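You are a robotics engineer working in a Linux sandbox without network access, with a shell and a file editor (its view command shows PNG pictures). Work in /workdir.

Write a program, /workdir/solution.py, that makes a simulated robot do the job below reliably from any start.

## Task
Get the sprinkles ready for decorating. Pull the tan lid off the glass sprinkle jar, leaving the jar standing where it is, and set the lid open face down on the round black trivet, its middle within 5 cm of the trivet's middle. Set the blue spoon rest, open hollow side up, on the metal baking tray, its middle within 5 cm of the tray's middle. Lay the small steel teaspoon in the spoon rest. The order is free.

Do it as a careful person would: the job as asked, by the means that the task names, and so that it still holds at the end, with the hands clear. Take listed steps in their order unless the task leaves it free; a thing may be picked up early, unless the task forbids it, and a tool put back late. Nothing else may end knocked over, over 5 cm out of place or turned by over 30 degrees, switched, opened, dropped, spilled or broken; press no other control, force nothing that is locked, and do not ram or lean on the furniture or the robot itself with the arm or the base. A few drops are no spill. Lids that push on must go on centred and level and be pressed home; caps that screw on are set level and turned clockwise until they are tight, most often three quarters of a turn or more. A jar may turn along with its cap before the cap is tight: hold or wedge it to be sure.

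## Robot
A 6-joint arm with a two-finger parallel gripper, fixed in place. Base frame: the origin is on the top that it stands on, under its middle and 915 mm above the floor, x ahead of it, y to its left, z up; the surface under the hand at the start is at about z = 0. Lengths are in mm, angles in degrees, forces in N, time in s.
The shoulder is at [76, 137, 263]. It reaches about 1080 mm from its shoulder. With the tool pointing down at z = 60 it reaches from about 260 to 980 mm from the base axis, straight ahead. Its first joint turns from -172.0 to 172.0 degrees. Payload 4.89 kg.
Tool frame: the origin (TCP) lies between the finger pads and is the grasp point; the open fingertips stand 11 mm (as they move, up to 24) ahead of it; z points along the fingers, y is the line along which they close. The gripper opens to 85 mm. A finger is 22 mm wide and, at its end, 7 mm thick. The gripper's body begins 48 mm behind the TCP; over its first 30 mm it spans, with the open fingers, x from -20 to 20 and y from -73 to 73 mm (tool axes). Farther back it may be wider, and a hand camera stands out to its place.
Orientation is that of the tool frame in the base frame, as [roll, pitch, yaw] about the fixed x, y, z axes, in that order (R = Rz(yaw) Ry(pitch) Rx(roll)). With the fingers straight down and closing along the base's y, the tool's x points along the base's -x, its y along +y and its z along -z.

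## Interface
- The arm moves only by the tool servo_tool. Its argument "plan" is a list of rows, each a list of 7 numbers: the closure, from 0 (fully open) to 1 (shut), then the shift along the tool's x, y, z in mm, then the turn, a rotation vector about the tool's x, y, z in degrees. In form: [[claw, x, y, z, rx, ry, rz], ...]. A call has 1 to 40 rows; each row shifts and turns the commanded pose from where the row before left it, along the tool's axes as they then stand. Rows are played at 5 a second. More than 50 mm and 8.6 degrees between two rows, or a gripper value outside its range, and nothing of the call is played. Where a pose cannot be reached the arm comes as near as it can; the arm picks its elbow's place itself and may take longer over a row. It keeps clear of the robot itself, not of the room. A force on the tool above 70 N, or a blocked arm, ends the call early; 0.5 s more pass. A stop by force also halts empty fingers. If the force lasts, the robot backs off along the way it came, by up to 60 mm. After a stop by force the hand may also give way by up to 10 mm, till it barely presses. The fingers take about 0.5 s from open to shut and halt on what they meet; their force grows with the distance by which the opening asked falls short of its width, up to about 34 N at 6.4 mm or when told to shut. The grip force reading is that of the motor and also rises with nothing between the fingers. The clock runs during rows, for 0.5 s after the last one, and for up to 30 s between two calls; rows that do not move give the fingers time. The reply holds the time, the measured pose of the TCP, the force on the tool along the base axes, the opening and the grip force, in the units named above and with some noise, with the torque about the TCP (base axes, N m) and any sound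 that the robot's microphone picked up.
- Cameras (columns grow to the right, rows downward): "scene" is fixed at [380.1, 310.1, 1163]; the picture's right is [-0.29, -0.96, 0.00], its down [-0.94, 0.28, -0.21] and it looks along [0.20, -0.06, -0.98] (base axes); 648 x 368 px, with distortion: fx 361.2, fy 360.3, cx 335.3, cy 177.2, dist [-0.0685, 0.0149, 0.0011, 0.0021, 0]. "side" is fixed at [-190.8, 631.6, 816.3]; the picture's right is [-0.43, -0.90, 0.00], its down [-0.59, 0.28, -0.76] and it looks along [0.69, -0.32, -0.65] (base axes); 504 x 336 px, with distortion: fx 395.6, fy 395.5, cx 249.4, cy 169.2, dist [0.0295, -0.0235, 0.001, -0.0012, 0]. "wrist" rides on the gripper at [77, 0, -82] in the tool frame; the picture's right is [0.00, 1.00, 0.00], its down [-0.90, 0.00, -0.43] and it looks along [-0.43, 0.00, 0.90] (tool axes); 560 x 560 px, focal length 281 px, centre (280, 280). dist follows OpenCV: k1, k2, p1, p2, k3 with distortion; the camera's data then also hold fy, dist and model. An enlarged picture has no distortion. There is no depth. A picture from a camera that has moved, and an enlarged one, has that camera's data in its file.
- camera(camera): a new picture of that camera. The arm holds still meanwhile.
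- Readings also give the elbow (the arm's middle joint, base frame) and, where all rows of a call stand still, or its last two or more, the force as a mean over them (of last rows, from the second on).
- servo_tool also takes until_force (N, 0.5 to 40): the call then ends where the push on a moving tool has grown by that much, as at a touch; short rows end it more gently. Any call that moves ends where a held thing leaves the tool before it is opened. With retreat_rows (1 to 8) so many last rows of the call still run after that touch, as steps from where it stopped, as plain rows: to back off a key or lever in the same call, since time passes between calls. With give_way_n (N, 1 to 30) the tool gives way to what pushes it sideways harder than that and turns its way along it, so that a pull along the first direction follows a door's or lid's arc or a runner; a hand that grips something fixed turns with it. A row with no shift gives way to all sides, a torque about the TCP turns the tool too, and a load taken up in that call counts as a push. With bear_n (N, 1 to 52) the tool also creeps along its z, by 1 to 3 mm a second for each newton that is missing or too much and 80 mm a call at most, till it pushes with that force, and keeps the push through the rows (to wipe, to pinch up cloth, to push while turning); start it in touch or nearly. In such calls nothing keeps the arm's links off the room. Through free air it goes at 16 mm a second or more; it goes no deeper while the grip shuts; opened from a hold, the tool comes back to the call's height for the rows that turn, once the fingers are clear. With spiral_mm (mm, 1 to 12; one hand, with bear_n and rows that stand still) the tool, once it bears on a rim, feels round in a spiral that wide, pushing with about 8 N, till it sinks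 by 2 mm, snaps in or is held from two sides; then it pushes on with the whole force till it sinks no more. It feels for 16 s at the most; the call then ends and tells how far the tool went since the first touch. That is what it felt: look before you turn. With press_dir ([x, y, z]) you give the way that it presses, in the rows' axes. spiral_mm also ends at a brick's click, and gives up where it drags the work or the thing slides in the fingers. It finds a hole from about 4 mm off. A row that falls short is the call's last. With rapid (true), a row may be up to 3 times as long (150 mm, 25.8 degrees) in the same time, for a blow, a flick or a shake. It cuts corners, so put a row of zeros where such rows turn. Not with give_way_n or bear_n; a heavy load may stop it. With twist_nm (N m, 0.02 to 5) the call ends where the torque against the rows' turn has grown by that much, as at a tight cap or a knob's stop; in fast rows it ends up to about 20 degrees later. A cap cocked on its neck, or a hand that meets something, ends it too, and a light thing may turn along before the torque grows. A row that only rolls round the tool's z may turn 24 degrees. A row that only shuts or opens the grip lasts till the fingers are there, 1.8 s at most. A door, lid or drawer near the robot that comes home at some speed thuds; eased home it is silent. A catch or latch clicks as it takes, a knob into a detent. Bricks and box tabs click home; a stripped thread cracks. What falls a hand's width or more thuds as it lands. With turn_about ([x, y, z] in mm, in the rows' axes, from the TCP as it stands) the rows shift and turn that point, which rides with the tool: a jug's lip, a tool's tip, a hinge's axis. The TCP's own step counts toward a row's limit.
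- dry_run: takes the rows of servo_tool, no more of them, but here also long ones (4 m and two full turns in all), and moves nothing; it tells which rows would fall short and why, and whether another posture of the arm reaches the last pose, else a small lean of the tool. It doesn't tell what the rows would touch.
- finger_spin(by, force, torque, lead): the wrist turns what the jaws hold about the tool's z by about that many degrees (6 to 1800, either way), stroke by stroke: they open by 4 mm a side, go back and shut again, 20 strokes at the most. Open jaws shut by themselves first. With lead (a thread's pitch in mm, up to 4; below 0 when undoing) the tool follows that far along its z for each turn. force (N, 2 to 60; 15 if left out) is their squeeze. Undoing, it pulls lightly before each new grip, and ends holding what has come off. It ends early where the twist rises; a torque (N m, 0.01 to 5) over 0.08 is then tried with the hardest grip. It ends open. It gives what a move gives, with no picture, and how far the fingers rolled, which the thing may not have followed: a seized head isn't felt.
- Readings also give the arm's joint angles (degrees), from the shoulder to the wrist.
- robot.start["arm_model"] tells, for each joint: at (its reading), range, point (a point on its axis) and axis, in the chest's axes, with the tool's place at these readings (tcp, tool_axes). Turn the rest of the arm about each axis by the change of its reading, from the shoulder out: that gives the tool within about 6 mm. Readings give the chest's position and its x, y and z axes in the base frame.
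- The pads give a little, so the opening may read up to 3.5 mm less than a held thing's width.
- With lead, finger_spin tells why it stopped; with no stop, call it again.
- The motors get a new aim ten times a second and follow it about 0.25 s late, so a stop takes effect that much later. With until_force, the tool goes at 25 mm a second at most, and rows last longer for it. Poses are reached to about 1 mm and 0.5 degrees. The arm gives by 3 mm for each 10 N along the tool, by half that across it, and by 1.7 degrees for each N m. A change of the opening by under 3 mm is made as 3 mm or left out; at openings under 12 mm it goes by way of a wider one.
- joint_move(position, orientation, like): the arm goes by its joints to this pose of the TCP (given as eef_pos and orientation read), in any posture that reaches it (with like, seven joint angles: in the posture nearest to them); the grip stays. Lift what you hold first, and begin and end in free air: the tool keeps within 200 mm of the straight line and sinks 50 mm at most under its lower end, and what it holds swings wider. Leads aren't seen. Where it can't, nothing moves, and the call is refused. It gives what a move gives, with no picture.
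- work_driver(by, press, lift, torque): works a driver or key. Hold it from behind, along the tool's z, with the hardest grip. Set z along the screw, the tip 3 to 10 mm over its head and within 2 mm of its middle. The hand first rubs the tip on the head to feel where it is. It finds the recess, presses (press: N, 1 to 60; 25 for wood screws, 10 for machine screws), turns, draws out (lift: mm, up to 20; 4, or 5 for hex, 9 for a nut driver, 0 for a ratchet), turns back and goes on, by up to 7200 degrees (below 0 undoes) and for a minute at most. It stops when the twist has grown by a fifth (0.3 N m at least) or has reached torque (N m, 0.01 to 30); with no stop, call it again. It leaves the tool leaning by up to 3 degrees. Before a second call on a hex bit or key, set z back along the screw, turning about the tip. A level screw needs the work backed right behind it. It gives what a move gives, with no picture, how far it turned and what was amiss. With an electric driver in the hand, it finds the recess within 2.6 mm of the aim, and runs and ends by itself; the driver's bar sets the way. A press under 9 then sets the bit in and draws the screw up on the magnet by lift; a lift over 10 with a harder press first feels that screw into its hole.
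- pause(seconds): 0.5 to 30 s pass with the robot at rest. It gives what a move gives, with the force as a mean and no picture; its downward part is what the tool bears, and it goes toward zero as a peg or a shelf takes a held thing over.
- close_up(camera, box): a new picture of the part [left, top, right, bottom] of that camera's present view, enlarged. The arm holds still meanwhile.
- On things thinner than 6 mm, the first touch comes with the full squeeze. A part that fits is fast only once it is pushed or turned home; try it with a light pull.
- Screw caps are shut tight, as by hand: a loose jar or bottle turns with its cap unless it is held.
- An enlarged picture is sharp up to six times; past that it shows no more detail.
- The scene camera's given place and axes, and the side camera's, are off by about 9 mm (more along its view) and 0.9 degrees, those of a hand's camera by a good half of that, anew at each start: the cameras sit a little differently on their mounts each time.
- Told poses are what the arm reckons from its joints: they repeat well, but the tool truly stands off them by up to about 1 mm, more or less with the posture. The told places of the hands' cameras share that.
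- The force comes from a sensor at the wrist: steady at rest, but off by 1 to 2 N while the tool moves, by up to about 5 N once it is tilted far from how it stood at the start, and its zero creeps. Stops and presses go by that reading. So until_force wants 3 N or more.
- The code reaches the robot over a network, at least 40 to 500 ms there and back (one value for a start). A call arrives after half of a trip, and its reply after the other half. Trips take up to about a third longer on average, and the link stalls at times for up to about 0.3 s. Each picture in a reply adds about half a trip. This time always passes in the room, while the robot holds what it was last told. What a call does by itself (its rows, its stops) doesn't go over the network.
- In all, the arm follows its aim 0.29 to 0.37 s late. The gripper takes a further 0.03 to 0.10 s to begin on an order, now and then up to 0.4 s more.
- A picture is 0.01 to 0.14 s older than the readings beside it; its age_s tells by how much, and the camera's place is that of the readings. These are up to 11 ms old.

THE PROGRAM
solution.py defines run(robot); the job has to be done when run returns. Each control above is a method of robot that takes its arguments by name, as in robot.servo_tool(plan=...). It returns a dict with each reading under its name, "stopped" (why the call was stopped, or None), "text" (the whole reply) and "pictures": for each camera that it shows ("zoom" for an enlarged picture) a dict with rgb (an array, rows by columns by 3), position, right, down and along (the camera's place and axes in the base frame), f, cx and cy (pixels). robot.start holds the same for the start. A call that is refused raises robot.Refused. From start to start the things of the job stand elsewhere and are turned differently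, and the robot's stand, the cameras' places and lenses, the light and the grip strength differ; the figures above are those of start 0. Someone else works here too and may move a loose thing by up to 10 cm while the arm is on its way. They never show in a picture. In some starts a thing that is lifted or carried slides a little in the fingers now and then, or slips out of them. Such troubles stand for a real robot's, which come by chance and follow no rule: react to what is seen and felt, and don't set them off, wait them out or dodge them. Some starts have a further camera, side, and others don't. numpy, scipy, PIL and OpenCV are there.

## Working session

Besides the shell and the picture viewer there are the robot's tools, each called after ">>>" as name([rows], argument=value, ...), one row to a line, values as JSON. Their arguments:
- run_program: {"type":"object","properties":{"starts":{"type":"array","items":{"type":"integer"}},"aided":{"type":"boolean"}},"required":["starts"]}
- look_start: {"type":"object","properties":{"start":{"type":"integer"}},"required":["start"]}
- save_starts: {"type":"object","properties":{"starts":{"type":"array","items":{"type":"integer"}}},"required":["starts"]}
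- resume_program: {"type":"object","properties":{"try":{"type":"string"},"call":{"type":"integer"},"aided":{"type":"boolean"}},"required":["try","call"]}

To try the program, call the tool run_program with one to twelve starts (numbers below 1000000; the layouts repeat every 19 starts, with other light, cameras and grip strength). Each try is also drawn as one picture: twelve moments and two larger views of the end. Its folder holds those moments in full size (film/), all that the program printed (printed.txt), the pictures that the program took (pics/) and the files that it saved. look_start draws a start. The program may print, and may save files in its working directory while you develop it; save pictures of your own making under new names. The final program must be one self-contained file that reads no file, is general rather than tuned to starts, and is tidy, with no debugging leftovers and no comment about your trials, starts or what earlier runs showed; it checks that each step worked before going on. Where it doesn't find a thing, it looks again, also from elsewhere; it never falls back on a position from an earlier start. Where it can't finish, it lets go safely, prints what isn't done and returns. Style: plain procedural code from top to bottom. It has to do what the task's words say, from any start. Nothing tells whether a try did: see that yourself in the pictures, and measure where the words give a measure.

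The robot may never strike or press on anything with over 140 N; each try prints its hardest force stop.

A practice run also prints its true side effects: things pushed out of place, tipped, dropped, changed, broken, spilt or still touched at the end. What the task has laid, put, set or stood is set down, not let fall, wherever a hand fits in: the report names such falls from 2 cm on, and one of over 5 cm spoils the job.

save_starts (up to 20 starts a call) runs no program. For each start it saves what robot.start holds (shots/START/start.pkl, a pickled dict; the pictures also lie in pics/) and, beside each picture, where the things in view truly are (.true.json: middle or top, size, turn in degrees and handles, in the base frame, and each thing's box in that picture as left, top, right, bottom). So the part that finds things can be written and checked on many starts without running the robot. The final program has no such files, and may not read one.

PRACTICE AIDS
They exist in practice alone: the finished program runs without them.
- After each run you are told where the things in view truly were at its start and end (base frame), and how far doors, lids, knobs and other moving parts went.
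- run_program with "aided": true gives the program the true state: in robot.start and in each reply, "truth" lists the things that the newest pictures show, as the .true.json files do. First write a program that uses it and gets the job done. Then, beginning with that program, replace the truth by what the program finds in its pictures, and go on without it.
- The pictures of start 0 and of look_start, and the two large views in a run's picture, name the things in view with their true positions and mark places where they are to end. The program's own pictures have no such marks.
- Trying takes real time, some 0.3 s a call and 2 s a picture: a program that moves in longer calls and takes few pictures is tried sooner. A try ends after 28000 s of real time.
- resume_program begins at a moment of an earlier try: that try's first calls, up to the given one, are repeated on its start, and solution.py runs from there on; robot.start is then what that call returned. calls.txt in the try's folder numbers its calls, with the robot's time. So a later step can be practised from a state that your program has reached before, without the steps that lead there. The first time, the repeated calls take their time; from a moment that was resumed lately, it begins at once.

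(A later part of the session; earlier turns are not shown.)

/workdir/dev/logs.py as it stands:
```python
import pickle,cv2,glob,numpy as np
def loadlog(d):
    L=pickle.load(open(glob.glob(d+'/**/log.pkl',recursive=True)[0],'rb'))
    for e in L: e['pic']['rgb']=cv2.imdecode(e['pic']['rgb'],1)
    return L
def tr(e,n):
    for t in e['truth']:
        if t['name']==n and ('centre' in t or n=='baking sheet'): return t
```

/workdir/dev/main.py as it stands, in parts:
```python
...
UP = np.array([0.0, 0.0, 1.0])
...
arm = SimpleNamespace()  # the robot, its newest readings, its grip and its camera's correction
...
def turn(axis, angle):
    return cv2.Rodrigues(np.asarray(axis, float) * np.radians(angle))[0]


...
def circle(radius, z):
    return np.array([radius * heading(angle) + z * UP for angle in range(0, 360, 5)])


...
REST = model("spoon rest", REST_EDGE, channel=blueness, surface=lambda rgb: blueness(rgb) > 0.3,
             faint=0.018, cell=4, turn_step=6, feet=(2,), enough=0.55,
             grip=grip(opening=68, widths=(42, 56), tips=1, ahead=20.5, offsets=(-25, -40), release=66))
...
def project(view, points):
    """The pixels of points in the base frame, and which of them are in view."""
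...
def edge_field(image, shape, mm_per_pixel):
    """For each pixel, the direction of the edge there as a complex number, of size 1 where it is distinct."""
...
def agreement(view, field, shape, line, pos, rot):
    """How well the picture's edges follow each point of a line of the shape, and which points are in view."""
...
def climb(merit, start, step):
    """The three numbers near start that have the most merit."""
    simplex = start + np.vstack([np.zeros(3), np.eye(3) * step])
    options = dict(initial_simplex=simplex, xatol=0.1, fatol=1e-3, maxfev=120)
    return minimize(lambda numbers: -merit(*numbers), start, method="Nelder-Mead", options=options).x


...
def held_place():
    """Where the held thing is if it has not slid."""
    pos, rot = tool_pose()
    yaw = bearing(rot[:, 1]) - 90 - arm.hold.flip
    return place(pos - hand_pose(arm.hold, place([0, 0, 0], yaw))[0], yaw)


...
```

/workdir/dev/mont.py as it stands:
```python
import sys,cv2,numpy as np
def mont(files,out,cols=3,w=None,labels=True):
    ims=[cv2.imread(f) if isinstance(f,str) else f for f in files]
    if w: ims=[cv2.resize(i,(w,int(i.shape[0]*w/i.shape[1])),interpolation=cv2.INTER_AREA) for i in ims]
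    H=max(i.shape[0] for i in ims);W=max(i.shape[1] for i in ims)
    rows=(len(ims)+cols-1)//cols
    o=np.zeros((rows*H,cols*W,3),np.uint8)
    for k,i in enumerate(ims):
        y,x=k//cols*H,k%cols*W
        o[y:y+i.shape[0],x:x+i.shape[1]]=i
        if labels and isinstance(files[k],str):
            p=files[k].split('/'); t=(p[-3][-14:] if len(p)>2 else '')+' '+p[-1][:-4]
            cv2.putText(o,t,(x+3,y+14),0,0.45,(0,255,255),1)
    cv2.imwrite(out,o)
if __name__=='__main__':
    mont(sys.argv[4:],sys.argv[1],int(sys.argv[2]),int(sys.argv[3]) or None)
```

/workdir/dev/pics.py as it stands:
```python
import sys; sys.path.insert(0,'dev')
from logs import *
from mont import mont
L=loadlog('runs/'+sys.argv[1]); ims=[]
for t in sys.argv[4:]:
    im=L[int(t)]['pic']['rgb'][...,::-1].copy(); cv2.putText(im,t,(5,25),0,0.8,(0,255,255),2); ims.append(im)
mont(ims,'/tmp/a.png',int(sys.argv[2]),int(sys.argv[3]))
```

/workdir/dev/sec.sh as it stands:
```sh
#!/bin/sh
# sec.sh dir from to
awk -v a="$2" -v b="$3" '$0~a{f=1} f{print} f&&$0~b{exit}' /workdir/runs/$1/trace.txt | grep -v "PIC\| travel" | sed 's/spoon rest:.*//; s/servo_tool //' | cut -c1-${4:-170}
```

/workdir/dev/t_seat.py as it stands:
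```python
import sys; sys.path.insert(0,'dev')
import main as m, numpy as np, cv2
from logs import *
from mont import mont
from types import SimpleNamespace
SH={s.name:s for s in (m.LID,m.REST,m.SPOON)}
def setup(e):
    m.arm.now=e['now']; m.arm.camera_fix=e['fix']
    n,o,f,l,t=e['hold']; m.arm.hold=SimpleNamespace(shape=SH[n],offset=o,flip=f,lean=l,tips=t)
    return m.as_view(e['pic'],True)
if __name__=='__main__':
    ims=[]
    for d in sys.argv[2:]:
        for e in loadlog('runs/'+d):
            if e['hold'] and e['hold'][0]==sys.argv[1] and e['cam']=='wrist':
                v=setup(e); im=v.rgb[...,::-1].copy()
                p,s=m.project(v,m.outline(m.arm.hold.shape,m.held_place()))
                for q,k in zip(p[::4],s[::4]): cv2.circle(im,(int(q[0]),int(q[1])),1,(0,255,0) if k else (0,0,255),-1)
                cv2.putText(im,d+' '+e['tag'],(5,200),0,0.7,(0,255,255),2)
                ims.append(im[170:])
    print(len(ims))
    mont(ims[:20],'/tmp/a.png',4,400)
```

View /tmp/a.png

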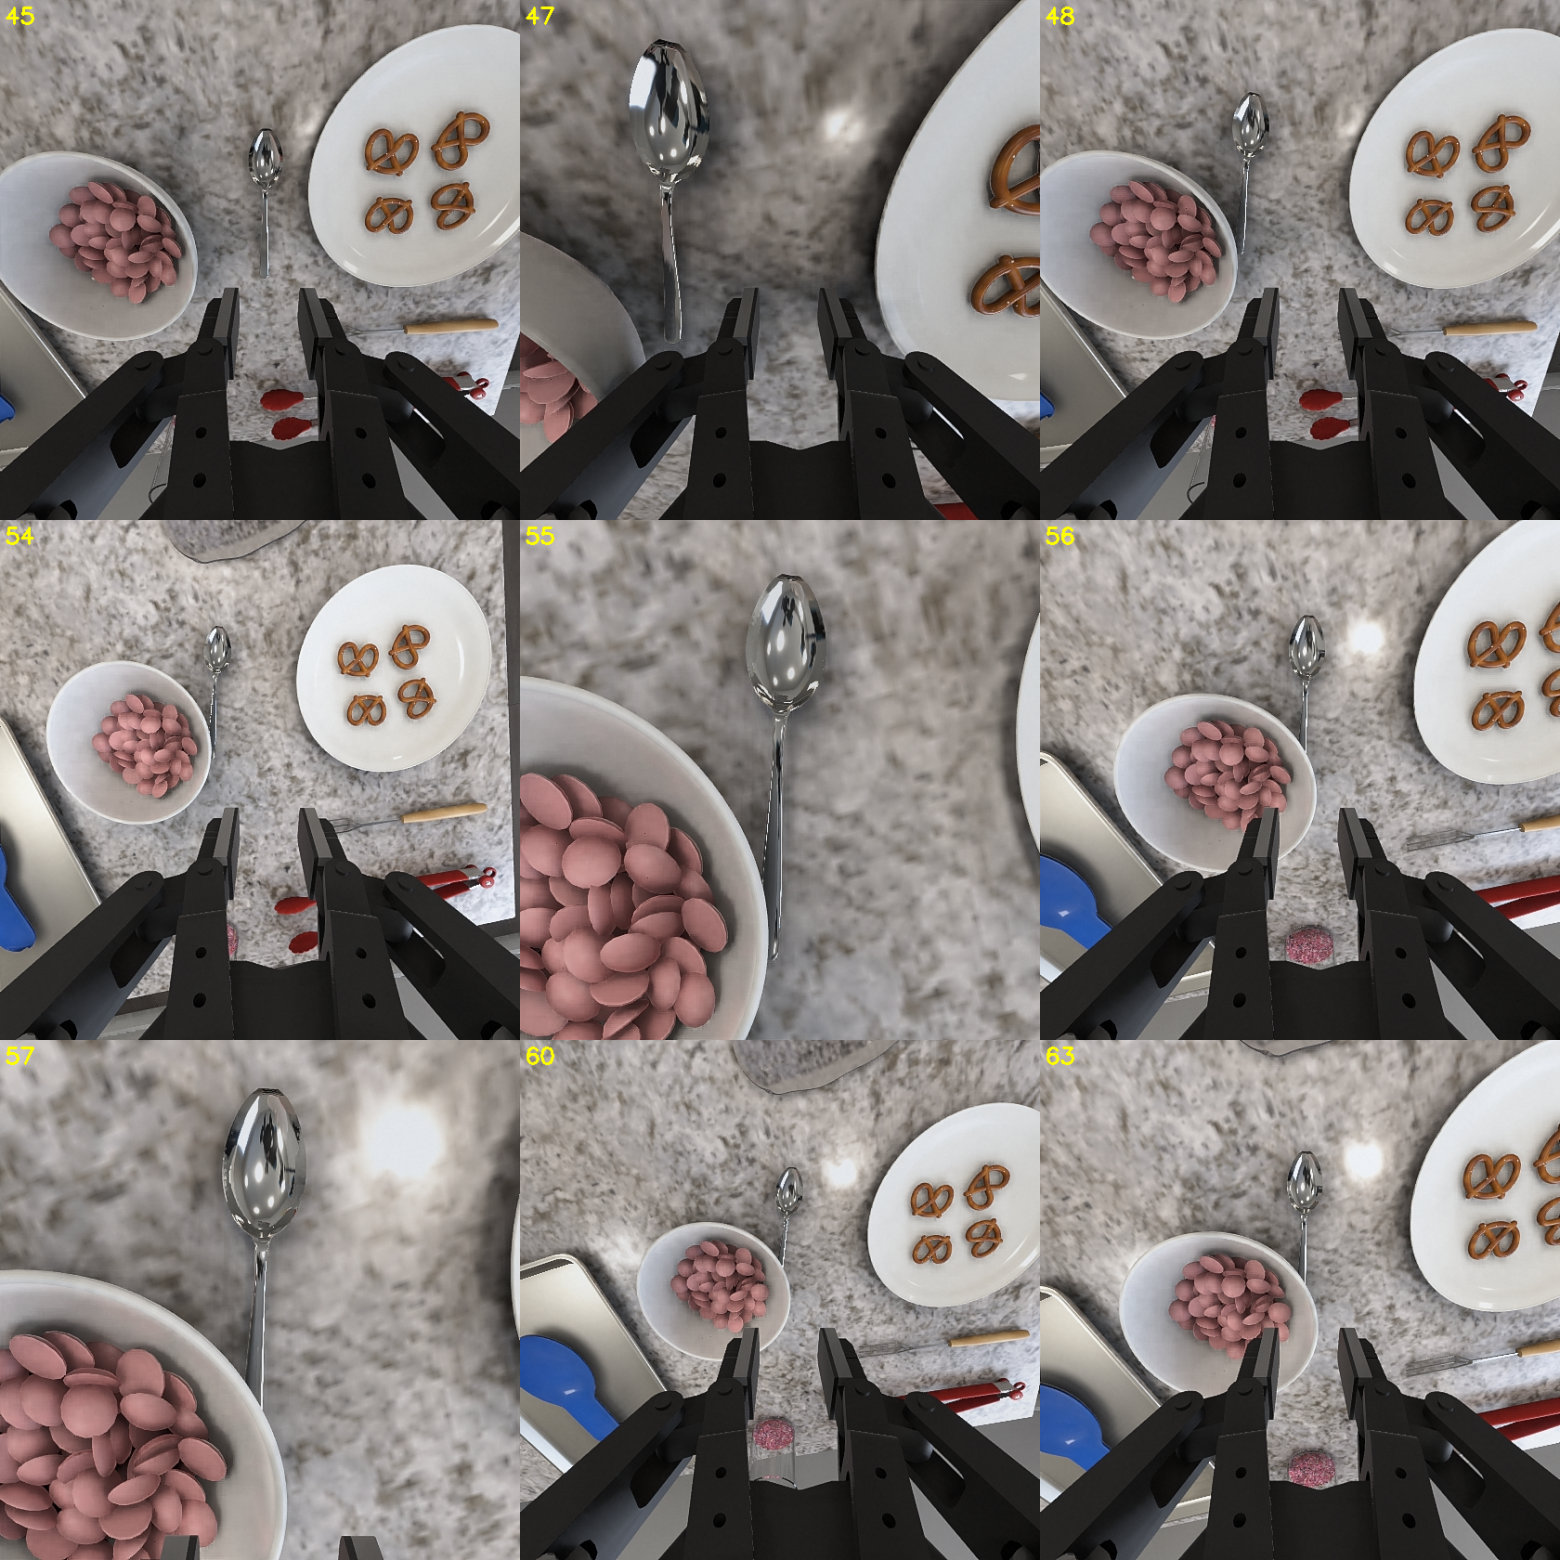

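```bash
cd /workdir && dev/sec.sh 031_start9 '192.6 approach' '298.2 PLAN' 190 | grep -v "wafer bowl\|spoon rest\|locate" | grep -v "25) -> ()" ; echo; dev/sec.sh 031_start11 '238.4 approach' '287.1 PLAN' 190 | grep -v "wafer bowl\|spoon rest\|locate"| grep -v "25) -> ()"; grep -n "PIC" runs/031_start11/trace.txt | awk '$2>236 && $2<290' | tr '\n' ' '; grep -n "PIC" runs/031_start9/trace.txt | awk '$2>230 && $2<300' | tr '\n' ' '
```

```text
 192.6 approach (teaspoon, [939.1, 50.5, 1.0] y134 s0.78, ([733.7, -312.5, 19.0] y230 s0.00), ()) -> (hold(-12,180,0,1.5), 133.58) [0.1s]
 192.6 search (view, teaspoon, [939.1, 50.5, 1.0], 130) -> ([939.4, 51.3, 1.0] y135 s0.64, [1040.5, 91.7, 1.0] y228 s0.26) [1.0s]
 192.6 search (view, teaspoon, [939.4, 51.3, 1.0], 25) -> ([939.8, 51.1, 1.0] y135 s0.75) [0.6s]
 192.6 search (view, jar, [926.5, -93.9, 0.0], 110) -> () [0.1s]
 196.1   n1 [948.8, 42.8, 132.2] [179.8, 0.2, 135.2] F[-0.3, 0.2, 0.6] M[-0.03, -0.04, 0.04] w29.7 g0.1  
 200.5   n9 [948.5, 42.3, 44.5] [179.9, 0.1, 135.2] F[-0.1, 0.3, 0.4] M[-0.05, -0.01, 0.02] w29.7 g0.1  
 203.4   n10 [948.3, 42.1, 26.6] [179.9, 0.1, 135.2] F[-0.2, 0.0, 0.5] M[-0.03, -0.05, 0.03] w29.7 g0.0  
 203.4 feel_toward ([948.3, 42.6, 26.5], R) -> 0.53 [0.0s]
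 203.4 search (view, teaspoon, [939.8, 51.1, 1.0], 7) -> () [0.4s]
 206.4   n7 [947.9, 42.0, 151.0] [-179.6, -0.5, 133.7] F[-0.5, 0.5, 0.4] M[-0.07, -0.07, 0.0] w29.7 g0.1  
 207.7   n1 [948.2, 42.6, 151.7] [-179.7, 0.0, 135.3] F[-0.8, 0.2, 0.0] M[-0.04, -0.11, 0.01] w29.7 g0.1  
 207.7 approach (teaspoon, [939.8, 51.1, 1.0] y135 s0.75, ([733.7, -312.5, 19.0] y230 s0.00), ()) -> (hold(-12,180,0,1.5), 135.22) [0.1s]
 207.7 search (view, teaspoon, [939.8, 51.1, 1.0], 130) -> ([953.7, -33.8, 1.0] y129 s0.31, [1054.6, 110.0, 1.0] y218 s0.27) [1.0s]
 207.7 take (teaspoon, [939.1, 50.5, 1.0] y134 s0.78, ([733.7, -312.5, 19.0] y230 s0.00), ((-12, 180, 0))) -> False [4.6s]
 207.7 spoon_step (((-12, 180, 0))) -> False [12.3s]
 215.0   n14 [741.2, -359.4, 205.5] [179.6, -12.0, 89.9] F[0.0, 0.6, 0.3] M[-0.07, -0.02, 0.03] w29.7 g0.0  
 215.0 search (view, teaspoon, [742.3, -302.0, 2.0], 110) -> () [0.8s]
 220.5   n13 [910.5, 1.3, 204.2] [-179.7, -11.8, 60.1] F[0.1, 0.0, 0.7] M[-0.04, 0.0, 0.03] w29.7 g0.0  
 220.5 search (view, teaspoon, [939.8, 51.1, 1.0], 260) -> ([952.4, -31.2, 1.0] y130 s0.49, [1159.4, 45.5, 1.0] y52 s0.27, [1062.7, -8.8, 1.0] y34 s0.26) [1.5s]
 220.5 search (view, teaspoon, [952.4, -31.2, 1.0], 25) -> ([952.9, -31.6, 1.0] y129 s0.73) [0.6s]
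 220.5 search (view, jar, [926.5, -93.9, 0.0], 110) -> () [0.1s]
 224.5   n1 [910.5, 1.1, 204.2] [-179.7, -11.9, 60.1] F[0.03, -0.02, 0.72] M[-0.03, -0.09, 0.03] w29.7 g0.1  
 224.5 DRY would fall short: row 6, 7, 8 (row 6: joint 3 at its end (1 is at the shoulder); short by 3.0 mm and 7.0 degrees; another posture of the arm reaches t
 233.1   n36 [944.8, -21.5, 151.6] [-180.0, -10.0, -50.9] F[-0.4, 0.2, 0.6] M[-0.02, -0.05, 0.03] w29.7 g0.0  
 233.1 approach (teaspoon, [952.9, -31.6, 1.0] y129 s0.73, ([733.2, -312.7, 19.0] y230 s0.00), ((-12, 180, 0))) -> (hold(-12,0,-10,1.5), 129.41) [0.1s]
 233.1 search (view, teaspoon, [952.9, -31.6, 1.0], 130) -> ([951.9, -32.1, 1.0] y129 s0.54, [878.1, -60.4, 1.0] y24 s0.30, [887.9, 34.1, 1.0] y321 s0.26) [1.2s]
 233.1 search (view, teaspoon, [951.9, -32.1, 1.0], 25) -> ([952.7, -32.6, 1.0] y129 s0.76) [0.7s]
 233.1 search (view, jar, [926.5, -93.9, 0.0], 110) -> ([926.6, -94.5, 0.0] y0 s0.88) [0.1s]
 236.9   n1 [947.2, -24.8, 131.3] [-179.9, -10.0, -51.0] F[-0.2, 0.0, 0.0] M[-0.02, -0.03, 0.04] w29.7 g0.0  
 240.4   n9 [954.0, -33.5, 73.5] [179.9, -10.1, -51.0] F[-0.4, 0.3, 0.9] M[-0.02, -0.04, 0.03] w29.7 g0.0 stopped in row 8: the force on the tool changed by as much as was asked; the command
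 241.6   n3 [953.7, -33.6, 73.4] [179.9, -10.1, -51.0] F[-0.6, 1.1, 0.4] M[-0.05, -0.04, 0.01] w29.7 g0.0 stopped in row 2: the force on the tool changed by as much as was asked; the command
 241.6 feel_toward ([958.2, -39.4, 28.0], R) -> 45.96 [0.0s]
 243.3   n4 [944.1, -21.5, 151.7] [-179.9, -10.1, -50.9] F[-0.2, 0.2, -0.1] M[-0.04, -0.03, 0.01] w29.7 g0.1  
 243.3 take (teaspoon, [952.9, -31.6, 1.0] y129 s0.73, ([733.2, -312.7, 19.0] y230 s0.00), ((-12, 180, 0), (-12, 0, -10))) -> False [2.2s]
 243.3 spoon_step (((-12, 180, 0), (-12, 0, -10))) -> False [5.8s]
 246.7   n11 [713.6, -252.8, 205.6] [-179.8, -11.8, -59.8] F[-0.4, 0.3, 0.4] M[-0.05, -0.06, 0.02] w29.7 g0.0  
 246.7 search (view, teaspoon, [742.7, -302.1, 2.0], 110) -> () [1.0s]
 252.0   n11 [903.0, -3.9, 204.9] [179.6, -12.0, -30.0] F[-0.5, -0.4, -0.1] M[0.04, -0.09, 0.04] w29.7 g0.0  
 252.0 search (view, teaspoon, [952.7, -32.6, 1.0], 260) -> ([951.0, -31.4, 1.0] y129 s0.43, [905.3, -192.4, 1.0] y133 s0.34, [832.6, -133.5, 1.0] y329 s0.31, [868.8, -163.0, 1.0] y333 s0.28
 252.0 search (view, teaspoon, [951.0, -31.4, 1.0], 25) -> ([952.6, -32.6, 1.0] y129 s0.75) [0.7s]
 252.0 search (view, jar, [926.6, -94.5, 0.0], 110) -> ([926.5, -94.3, 0.0] y0 s0.88) [0.1s]
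 256.4   n1 [903.2, -4.0, 204.9] [179.7, -12.0, -30.0] F[-0.38, -0.47, -0.21] M[0.04, -0.07, 0.04] w29.7 g0.1  
 258.8   n6 [960.6, -41.9, 151.6] [-180.0, 0.1, -50.9] F[-0.5, 0.6, 0.0] M[-0.09, -0.07, 0.04] w29.7 g0.1  
 258.8 approach (teaspoon, [952.6, -32.6, 1.0] y129 s0.75, ([733.7, -312.8, 19.0] y230 s0.00), ((-12, 180, 0), (-12, 0, -10))) -> (hold(-12,0,0,1.5), 128.93) [0.1s]
 258.8 search (view, teaspoon, [952.6, -32.6, 1.0], 130) -> ([952.2, -32.7, 1.0] y129 s0.57) [1.1s]
 258.8 search (view, teaspoon, [952.2, -32.7, 1.0], 25) -> ([952.8, -32.6, 1.0] y129 s0.72) [0.6s]
 258.8 search (view, jar, [926.5, -94.3, 0.0], 110) -> ([926.8, -94.4, 0.0] y0 s0.87) [0.1s]
 262.4   n1 [959.7, -41.8, 131.4] [-179.9, 0.1, -51.4] F[-0.6, 0.1, 0.6] M[-0.03, -0.11, 0.03] w29.7 g0.0  
 265.8   n9 [961.2, -41.8, 79.5] [-180.0, 0.0, -51.4] F[-0.2, 0.7, 1.2] M[-0.05, -0.02, 0.02] w29.7 g0.0 stopped in row 7: the force on the tool changed by as much as was asked; the commande
 267.0   n4 [961.1, -41.7, 79.5] [-180.0, 0.1, -51.4] F[-0.7, 1.0, 0.9] M[-0.07, -0.06, 0.02] w29.7 g0.1 stopped in row 2: the force on the tool changed by as much as was asked; the commande
 267.0 feel_toward ([960.3, -42.0, 26.5], R) -> 53.01 [0.0s]
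 268.6   n4 [959.8, -42.3, 151.7] [-179.9, 0.1, -50.9] F[-0.4, -0.1, -0.2] M[0.03, -0.08, 0.0] w29.7 g0.0  
 268.6 take (teaspoon, [952.6, -32.6, 1.0] y129 s0.75, ([733.7, -312.8, 19.0] y230 s0.00), ((-12, 180, 0), (-12, 0, -10), (-12, 0, 0))) -> False [2.1s]
 268.6 spoon_step (((-12, 180, 0), (-12, 0, -10), (-12, 0, 0))) -> False [6.4s]
 272.0   n11 [714.4, -252.5, 206.3] [-179.9, -12.2, -59.8] F[0.1, -0.3, -0.2] M[0.03, -0.01, 0.04] w29.7 g0.0  
 272.0 search (view, teaspoon, [742.6, -302.1, 2.0], 110) -> () [0.9s]
 277.3   n11 [902.8, -3.8, 204.9] [179.8, -12.0, -29.9] F[-0.3, -0.6, 0.1] M[0.06, -0.06, 0.06] w29.7 g0.1  
 277.3 search (view, teaspoon, [952.8, -32.6, 1.0], 260) -> ([954.4, -32.1, 1.0] y130 s0.40, [832.0, -133.6, 1.0] y328 s0.31, [904.9, -192.5, 1.0] y133 s0.31, [868.5, -162.9, 1.0] y332 s0.30
 277.3 search (view, teaspoon, [954.4, -32.1, 1.0], 25) -> ([952.7, -32.5, 1.0] y129 s0.74) [0.6s]
 277.3 search (view, jar, [926.8, -94.4, 0.0], 110) -> ([926.2, -94.8, 0.0] y0 s0.87) [0.1s]
 281.6   n1 [902.9, -3.8, 204.9] [179.8, -12.0, -30.0] F[-0.34, -0.31, 0.17] M[0.04, -0.05, 0.04] w29.7 g0.1  
 283.9   n5 [929.5, -3.8, 146.1] [-179.9, -19.9, -50.8] F[-0.7, -0.4, 0.0] M[0.04, -0.08, 0.07] w29.7 g0.0  
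 283.9 approach (teaspoon, [952.7, -32.5, 1.0] y129 s0.74, ([733.6, -312.8, 19.0] y230 s0.00), ((-12, 180, 0), (-12, 0, -10), (-12, 0, 0))) -> (hold(-12,0,-20,1.5), 129.13) [0.1s]
 283.9 search (view, teaspoon, [952.7, -32.5, 1.0], 130) -> ([951.4, -31.6, 1.0] y129 s0.56) [1.1s]
 283.9 search (view, teaspoon, [951.4, -31.6, 1.0], 25) -> ([952.5, -32.4, 1.0] y129 s0.75) [0.6s]
 283.9 search (view, jar, [926.2, -94.8, 0.0], 110) -> ([926.9, -95.3, 0.0] y0 s0.82) [0.1s]
 287.5   n1 [934.0, -9.3, 127.3] [-179.9, -19.9, -50.7] F[-0.7, -0.3, -0.1] M[0.03, -0.11, 0.06] w29.7 g0.1  
 291.8   n9 [952.3, -32.1, 46.7] [-179.9, -19.9, -51.3] F[-1.0, 0.7, 0.2] M[-0.05, -0.1, 0.01] w29.7 g0.1  
 294.7   n10 [956.5, -37.4, 28.7] [179.5, -20.1, -50.6] F[-0.8, 0.7, 0.4] M[-0.08, -0.08, 0.03] w29.7 g0.0  
 294.7 feel_toward ([956.2, -37.0, 28.8], R) -> 0.55 [0.0s]
 294.7 search (view, teaspoon, [952.5, -32.4, 1.0], 7) -> ([952.3, -32.1, 1.0] y129 s0.70) [0.5s]
 296.7   pause n0 [956.6, -37.3, 28.8] [179.6, -20.1, -50.6] F[-0.57, 0.01, 0.16] M[-0.01, -0.09, 0.06] w29.7 g0.0  
 296.7 load () -> 0.16 [0.0s]
 298.2   n1 [956.6, -37.3, 28.8] [179.6, -20.1, -50.6] F[-0.54, 0.02, 0.27] M[-0.07, -0.1, 0.04] w6.8 g39.9  
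 298.2 take (teaspoon, [952.7, -32.5, 1.0] y129 s0.74, ([733.6, -312.8, 19.0] y230 s0.00), ((-12, 180, 0), (-12, 0, -10), (-12, 0, 0))) -> True [2.6s]
 298.2 PLAN 48 high 8 [(953, -33, 112, -231), (882, -85, 112, -231), (829, -128, 44, -242), (816, -153, 52, -275), (804, -178, 52, -309), (791, -203, 52, -342), (778, -228, 52, -376), (765, 

 238.4 approach (teaspoon, [867.0, 87.2, 1.0] y130 s0.49, ([619.4, -240.7, 19.0] y137 s0.00), ()) -> (hold(-36,180,-10,1.5), 129.6) [0.0s]
 238.4 search (view, teaspoon, [867.0, 87.2, 1.0], 130) -> ([866.6, 88.9, 1.0] y131 s0.48, [917.1, 120.1, 1.0] y337 s0.27) [1.2s]
 238.4 search (view, teaspoon, [866.6, 88.9, 1.0], 25) -> ([866.8, 88.6, 1.0] y130 s0.71) [0.7s]
 238.4 search (view, jar, [926.8, -129.6, 0.0], 110) -> () [0.0s]
 242.2   n1 [903.5, 44.4, 132.0] [-180.0, -9.6, 130.2] F[1.1, -0.5, 1.7] M[0.03, 0.12, 0.01] w30.0 g0.1  
 246.6   n9 [893.8, 56.2, 46.2] [179.6, -10.0, 130.3] F[0.8, -0.4, 0.6] M[0.03, 0.1, 0.0] w30.0 g0.1  
 249.4   n10 [892.1, 58.2, 27.5] [-179.6, -10.0, 130.2] F[0.9, -0.2, 1.2] M[-0.01, 0.08, 0.0] w30.0 g0.1  
 249.4 feel_toward ([892.1, 58.7, 28.0], R) -> 0.73 [0.0s]
 249.4 search (view, teaspoon, [866.8, 88.6, 1.0], 7) -> ([867.5, 89.1, 1.0] y131 s0.61) [0.5s]
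 251.4   pause n0 [892.1, 58.1, 27.7] [-179.6, -10.0, 130.2] F[0.82, -0.09, 1.06] M[-0.05, 0.1, 0.02] w30.0 g0.0  
 251.4 load () -> 1.06 [0.0s]
 253.3   n1 [892.4, 58.1, 29.0] [-179.6, -10.0, 130.2] F[0.86, -0.2, 3.23] M[-0.06, 0.11, 0.01] w0.0 g27.2  
 254.5   n1 [892.1, 58.1, 27.7] [-179.6, -10.0, 130.2] F[1.06, 0.07, 1.76] M[-0.06, 0.15, 0.02] w30.0 g0.1  
 256.7   n7 [904.7, 40.6, 152.2] [179.9, -10.3, 129.8] F[1.4, 0.0, 0.7] M[-0.04, 0.18, 0.01] w30.0 g0.0  
 256.7 take (teaspoon, [867.0, 87.2, 1.0] y130 s0.49, ([619.4, -240.7, 19.0] y137 s0.00), ((-36, 180, -10))) -> False [2.8s]
 256.7 spoon_step (((-36, 180, -10))) -> False [6.6s]
 260.6   n14 [628.2, -307.0, 206.0] [179.8, -12.2, 89.9] F[0.6, 0.5, 0.1] M[-0.1, 0.09, 0.0] w30.0 g0.0  
 260.6 search (view, teaspoon, [629.6, -250.2, 2.0], 110) -> () [0.9s]
 266.6   n15 [875.2, 76.4, 211.6] [-179.7, 0.0, 120.1] F[0.6, 0.5, 0.0] M[-0.09, 0.07, -0.01] w30.0 g0.1  
 266.6 search (view, teaspoon, [866.8, 88.6, 1.0], 260) -> ([866.8, 87.8, 1.0] y131 s0.40, [661.6, -66.6, 1.0] y312 s0.39, [818.1, -18.7, 1.0] y267 s0.29, [770.0, -81.3, 1.0] y215 s0.27) [1.
 266.6 search (view, teaspoon, [866.8, 87.8, 1.0], 25) -> ([865.8, 88.1, 1.0] y131 s0.67) [0.6s]
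 266.6 search (view, jar, [926.8, -129.6, 0.0], 110) -> () [0.1s]
 270.8   n1 [875.2, 76.2, 211.5] [-179.7, 0.0, 120.0] F[0.69, 0.14, -0.13] M[-0.04, 0.07, 0.0] w30.0 g0.0  
 273.2   n6 [912.1, 33.0, 146.6] [-179.8, -20.1, 130.7] F[0.8, 0.5, 2.0] M[-0.16, 0.03, 0.02] w30.0 g0.0  
 273.2 approach (teaspoon, [865.8, 88.1, 1.0] y131 s0.67, ([619.3, -240.7, 19.0] y137 s0.00), ((-36, 180, -10))) -> (hold(-24,180,-20,1.5), 130.55) [0.1s]
 273.2 search (view, teaspoon, [865.8, 88.1, 1.0], 130) -> ([865.4, 87.5, 1.0] y130 s0.51, [866.9, 149.4, 1.0] y144 s0.27) [1.1s]
 273.2 search (view, teaspoon, [865.4, 87.5, 1.0], 25) -> ([865.6, 87.7, 1.0] y130 s0.71) [0.6s]
 273.2 search (view, jar, [926.8, -129.6, 0.0], 110) -> () [0.0s]
 276.8   n1 [908.5, 36.8, 126.5] [179.5, -20.1, 130.3] F[0.7, -0.2, 1.5] M[-0.07, 0.03, 0.0] w30.0 g0.1  
 281.1   n9 [889.0, 60.3, 46.3] [-179.8, -20.0, 130.0] F[0.6, -0.1, 1.4] M[-0.06, 0.03, 0.0] w30.0 g0.0  
 283.9   n10 [885.4, 65.3, 29.1] [-179.8, -20.0, 130.0] F[0.6, 0.1, 2.0] M[-0.13, 0.0, 0.01] w30.0 g0.0  
 283.9 feel_toward ([885.0, 64.7, 28.8], R) -> 0.79 [0.0s]
 283.9 search (view, teaspoon, [865.6, 87.7, 1.0], 7) -> ([865.6, 88.6, 1.0] y131 s0.62) [0.5s]
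 285.9   pause n0 [885.3, 65.2, 29.1] [-179.8, -20.0, 130.0] F[0.58, 0.2, 1.98] M[-0.16, 0.01, 0.02] w30.0 g0.1  
 285.9 load () -> 1.98 [0.0s]
 287.1   n1 [885.3, 65.2, 29.1] [-179.8, -20.0, 130.0] F[0.59, 0.21, 2.07] M[-0.16, 0.03, 0.03] w8.0 g37.1  
 287.1 take (teaspoon, [865.8, 88.1, 1.0] y131 s0.67, ([619.3, -240.7, 19.0] y137 s0.00), ((-36, 180, -10))) -> True [2.5s]
 287.1 PLAN 36 high 0 [(866, 88, 44, -230), (864, 66, 44, -264), (860, 27, 49, -290), (851, -62, 46, -290), (813, -124, 44, -280), (748, -163, 52, -261), (684, -202, 52, -242), (619, -241, 5
338: 238.4 PIC 49 wrist 340: 238.4 PIC 50 zoom 348: 249.4 PIC 51 wrist 359: 260.6 PIC 52 wrist 362: 260.6 PIC 53 wrist 366: 266.6 PIC 54 wrist 368: 266.6 PIC 55 zoom 377: 273.2 PIC 56 wrist 379: 273.2 PIC 57 zoom 387: 283.9 PIC 58 wrist 308: 233.1 PIC 53 wrist 310: 233.1 PIC 54 zoom 323: 246.7 PIC 55 wrist 326: 246.7 PIC 56 wrist 330: 252.0 PIC 57 wrist 332: 252.0 PIC 58 zoom 341: 258.8 PIC 59 wrist 343: 258.8 PIC 60 zoom 356: 272.0 PIC 61 wrist 359: 272.0 PIC 62 wrist 363: 277.3 PIC 63 wrist 365: 277.3 PIC 64 zoom 374: 283.9 PIC 65 wrist 376: 283.9 PIC 66 zoom 384: 294.7 PIC 67 wrist 
```

```bash
cd /workdir && python3 dev/pics.py 031_start9 4 400 53 59 65 67 && cp /tmp/a.png /tmp/b.png && python3 dev/pics.py 031_start11 4 400 49 51 56 58 && python3 -c "
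import cv2,numpy as np
cv2.imwrite('/tmp/a.png',np.vstack([cv2.imread('/tmp/b.png'),cv2.imread('/tmp/a.png')]))"; python3 - <<'E'
import sys; sys.path.insert(0,'/workdir/dev')
from logs import *
last=None
for e in loadlog('/workdir/runs/031_start9'):
    t=e['truth'] and tr(e,'sprinkle jar')
    if t and (t['centre'],t['yaw'],t['tilt'])!=last: last=(t['centre'],t['yaw'],t['tilt']); print(e['tag'],e['now']['time_s'],last)
E
grep -h "w[0-9]*\.[0-9] g3[5-9]\|g40" runs/031*/trace.txt | awk '{print $(NF-1)}' | sort | uniq -c | head -30
```

```text
0 8.5 ([931.0, -94.0, 47.0], 103.0, 0)
7 44.3 ([932.0, -94.0, 47.0], 103.0, 0)
8 54.1 ([927.0, -95.0, 47.0], 103.0, 0)
55 246.7 ([927.0, -96.0, 47.0], 103.0, 0)
67 294.7 ([931.0, -103.0, 47.0], 99.0, 0)
      1 g35.5
      1 g36.8
      1 g40.1
      9 tool
      3 w48.3
      4 w48.7
     14 w48.9
      6 w49.1
      7 w5.9
      1 w6.5
      3 w6.8
      1 w68.5
      8 w69.3
     22 w69.7
      3 w69.9
      4 w7.1
      8 w7.3
      3 w7.6
      2 w8.0
```

View /tmp/a.png

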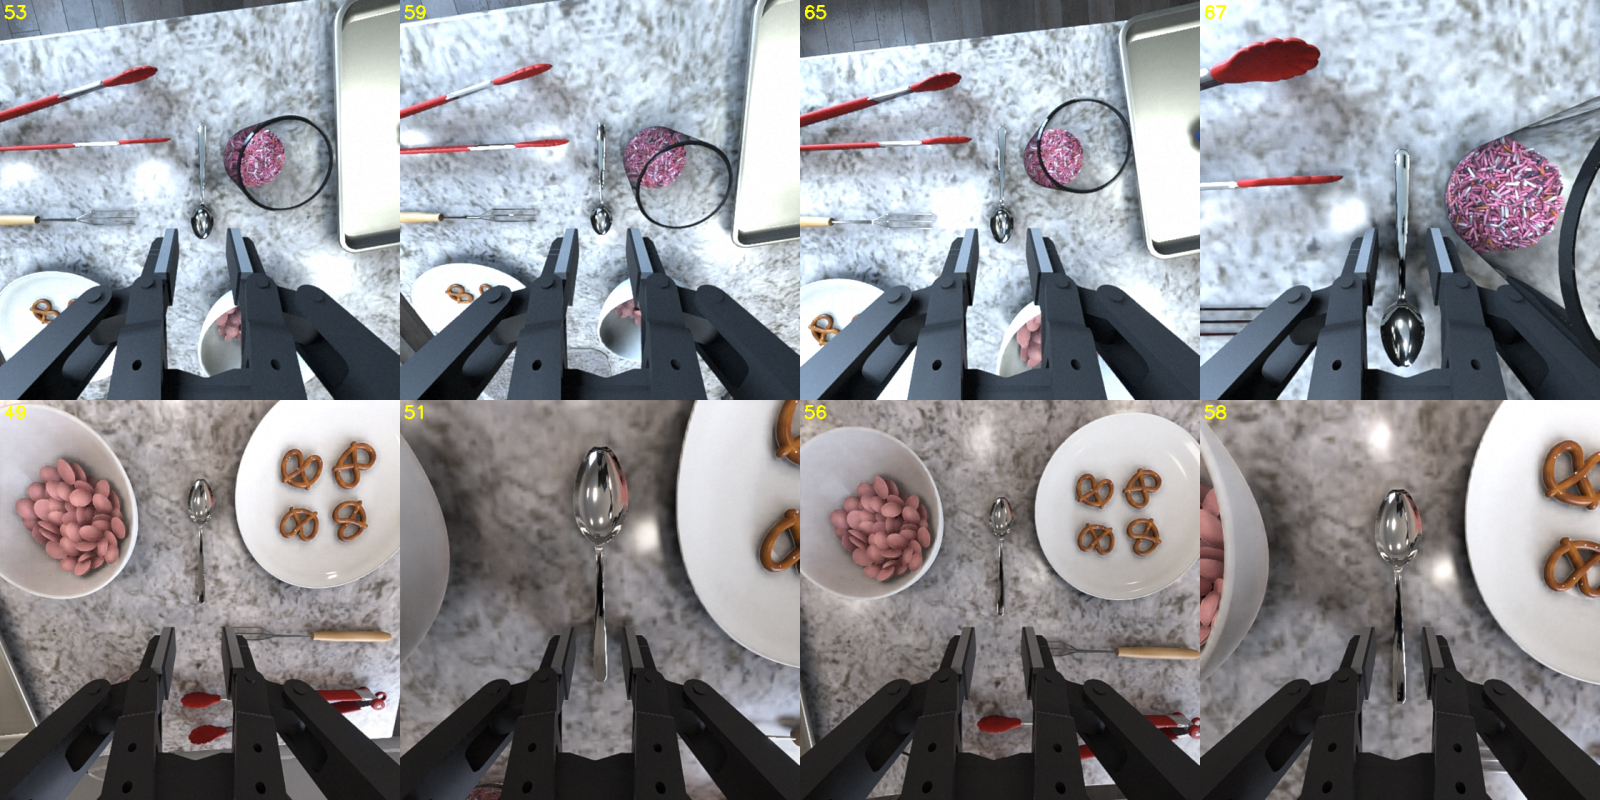

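```bash
cd /workdir && cat > dev/t_seat3.py <<'E'
from t_seat import *
from main import *
def fit(view):
    shape, thing = arm.hold.shape, held_place()
    field = edge_field(shape.channel(view.rgb), shape, 0.3)
    level, pivot = turn(UP, thing.yaw), np.array([arm.hold.offset, 0, np.median(shape.rim.points[:, 2])])
    def pose(sunk,tipped,shift):
        rot = level @ turn([0, 1, 0], tipped)
        return thing.pos + level @ (pivot + [shift, 0, -sunk]) - rot @ pivot, rot
    def merit(sunk, tipped, shift):
        marks, seen = agreement(view, field, shape, shape.rim, *pose(sunk,tipped,shift))
        return marks.sum() / (seen.sum() + 20)
    starts = [np.array([sunk, tipped, 0], float) for sunk in range(-4, 23, 2) for tipped in range(-12, 49, 3)]
    starts.sort(key=lambda start: -merit(*start))
    best = max((climb(merit, start, 1.5) for start in starts[:3]), key=lambda found: merit(*found))
    return best,merit,pose
if __name__=='__main__':
  ims=[]
  for d in sys.argv[1:]:
    for e in loadlog('runs/'+d):
        if e.get('hold') and e['hold'][0]=='spoon rest' and e['cam']=='wrist':
            v=setup(e); best,merit,pose=fit(v)
            im=v.rgb[...,::-1].copy(); p,r=pose(*best)
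            px,s=project(v,REST.rim.points@r.T+p)
            for q,k in zip(px[::2],s[::2]): cv2.circle(im,(int(q[0]),int(q[1])),1,(0,255,0) if k else (0,0,255),-1)
            cv2.putText(im,e['tag']+str(best.round(1).tolist()),(5,25),0,0.7,(0,255,255),2); ims.append(im)
  mont(ims[:8],'/tmp/a.png',4,450)
E
python3 dev/t_seat3.py 031_start11
```

```text
(no output)
```

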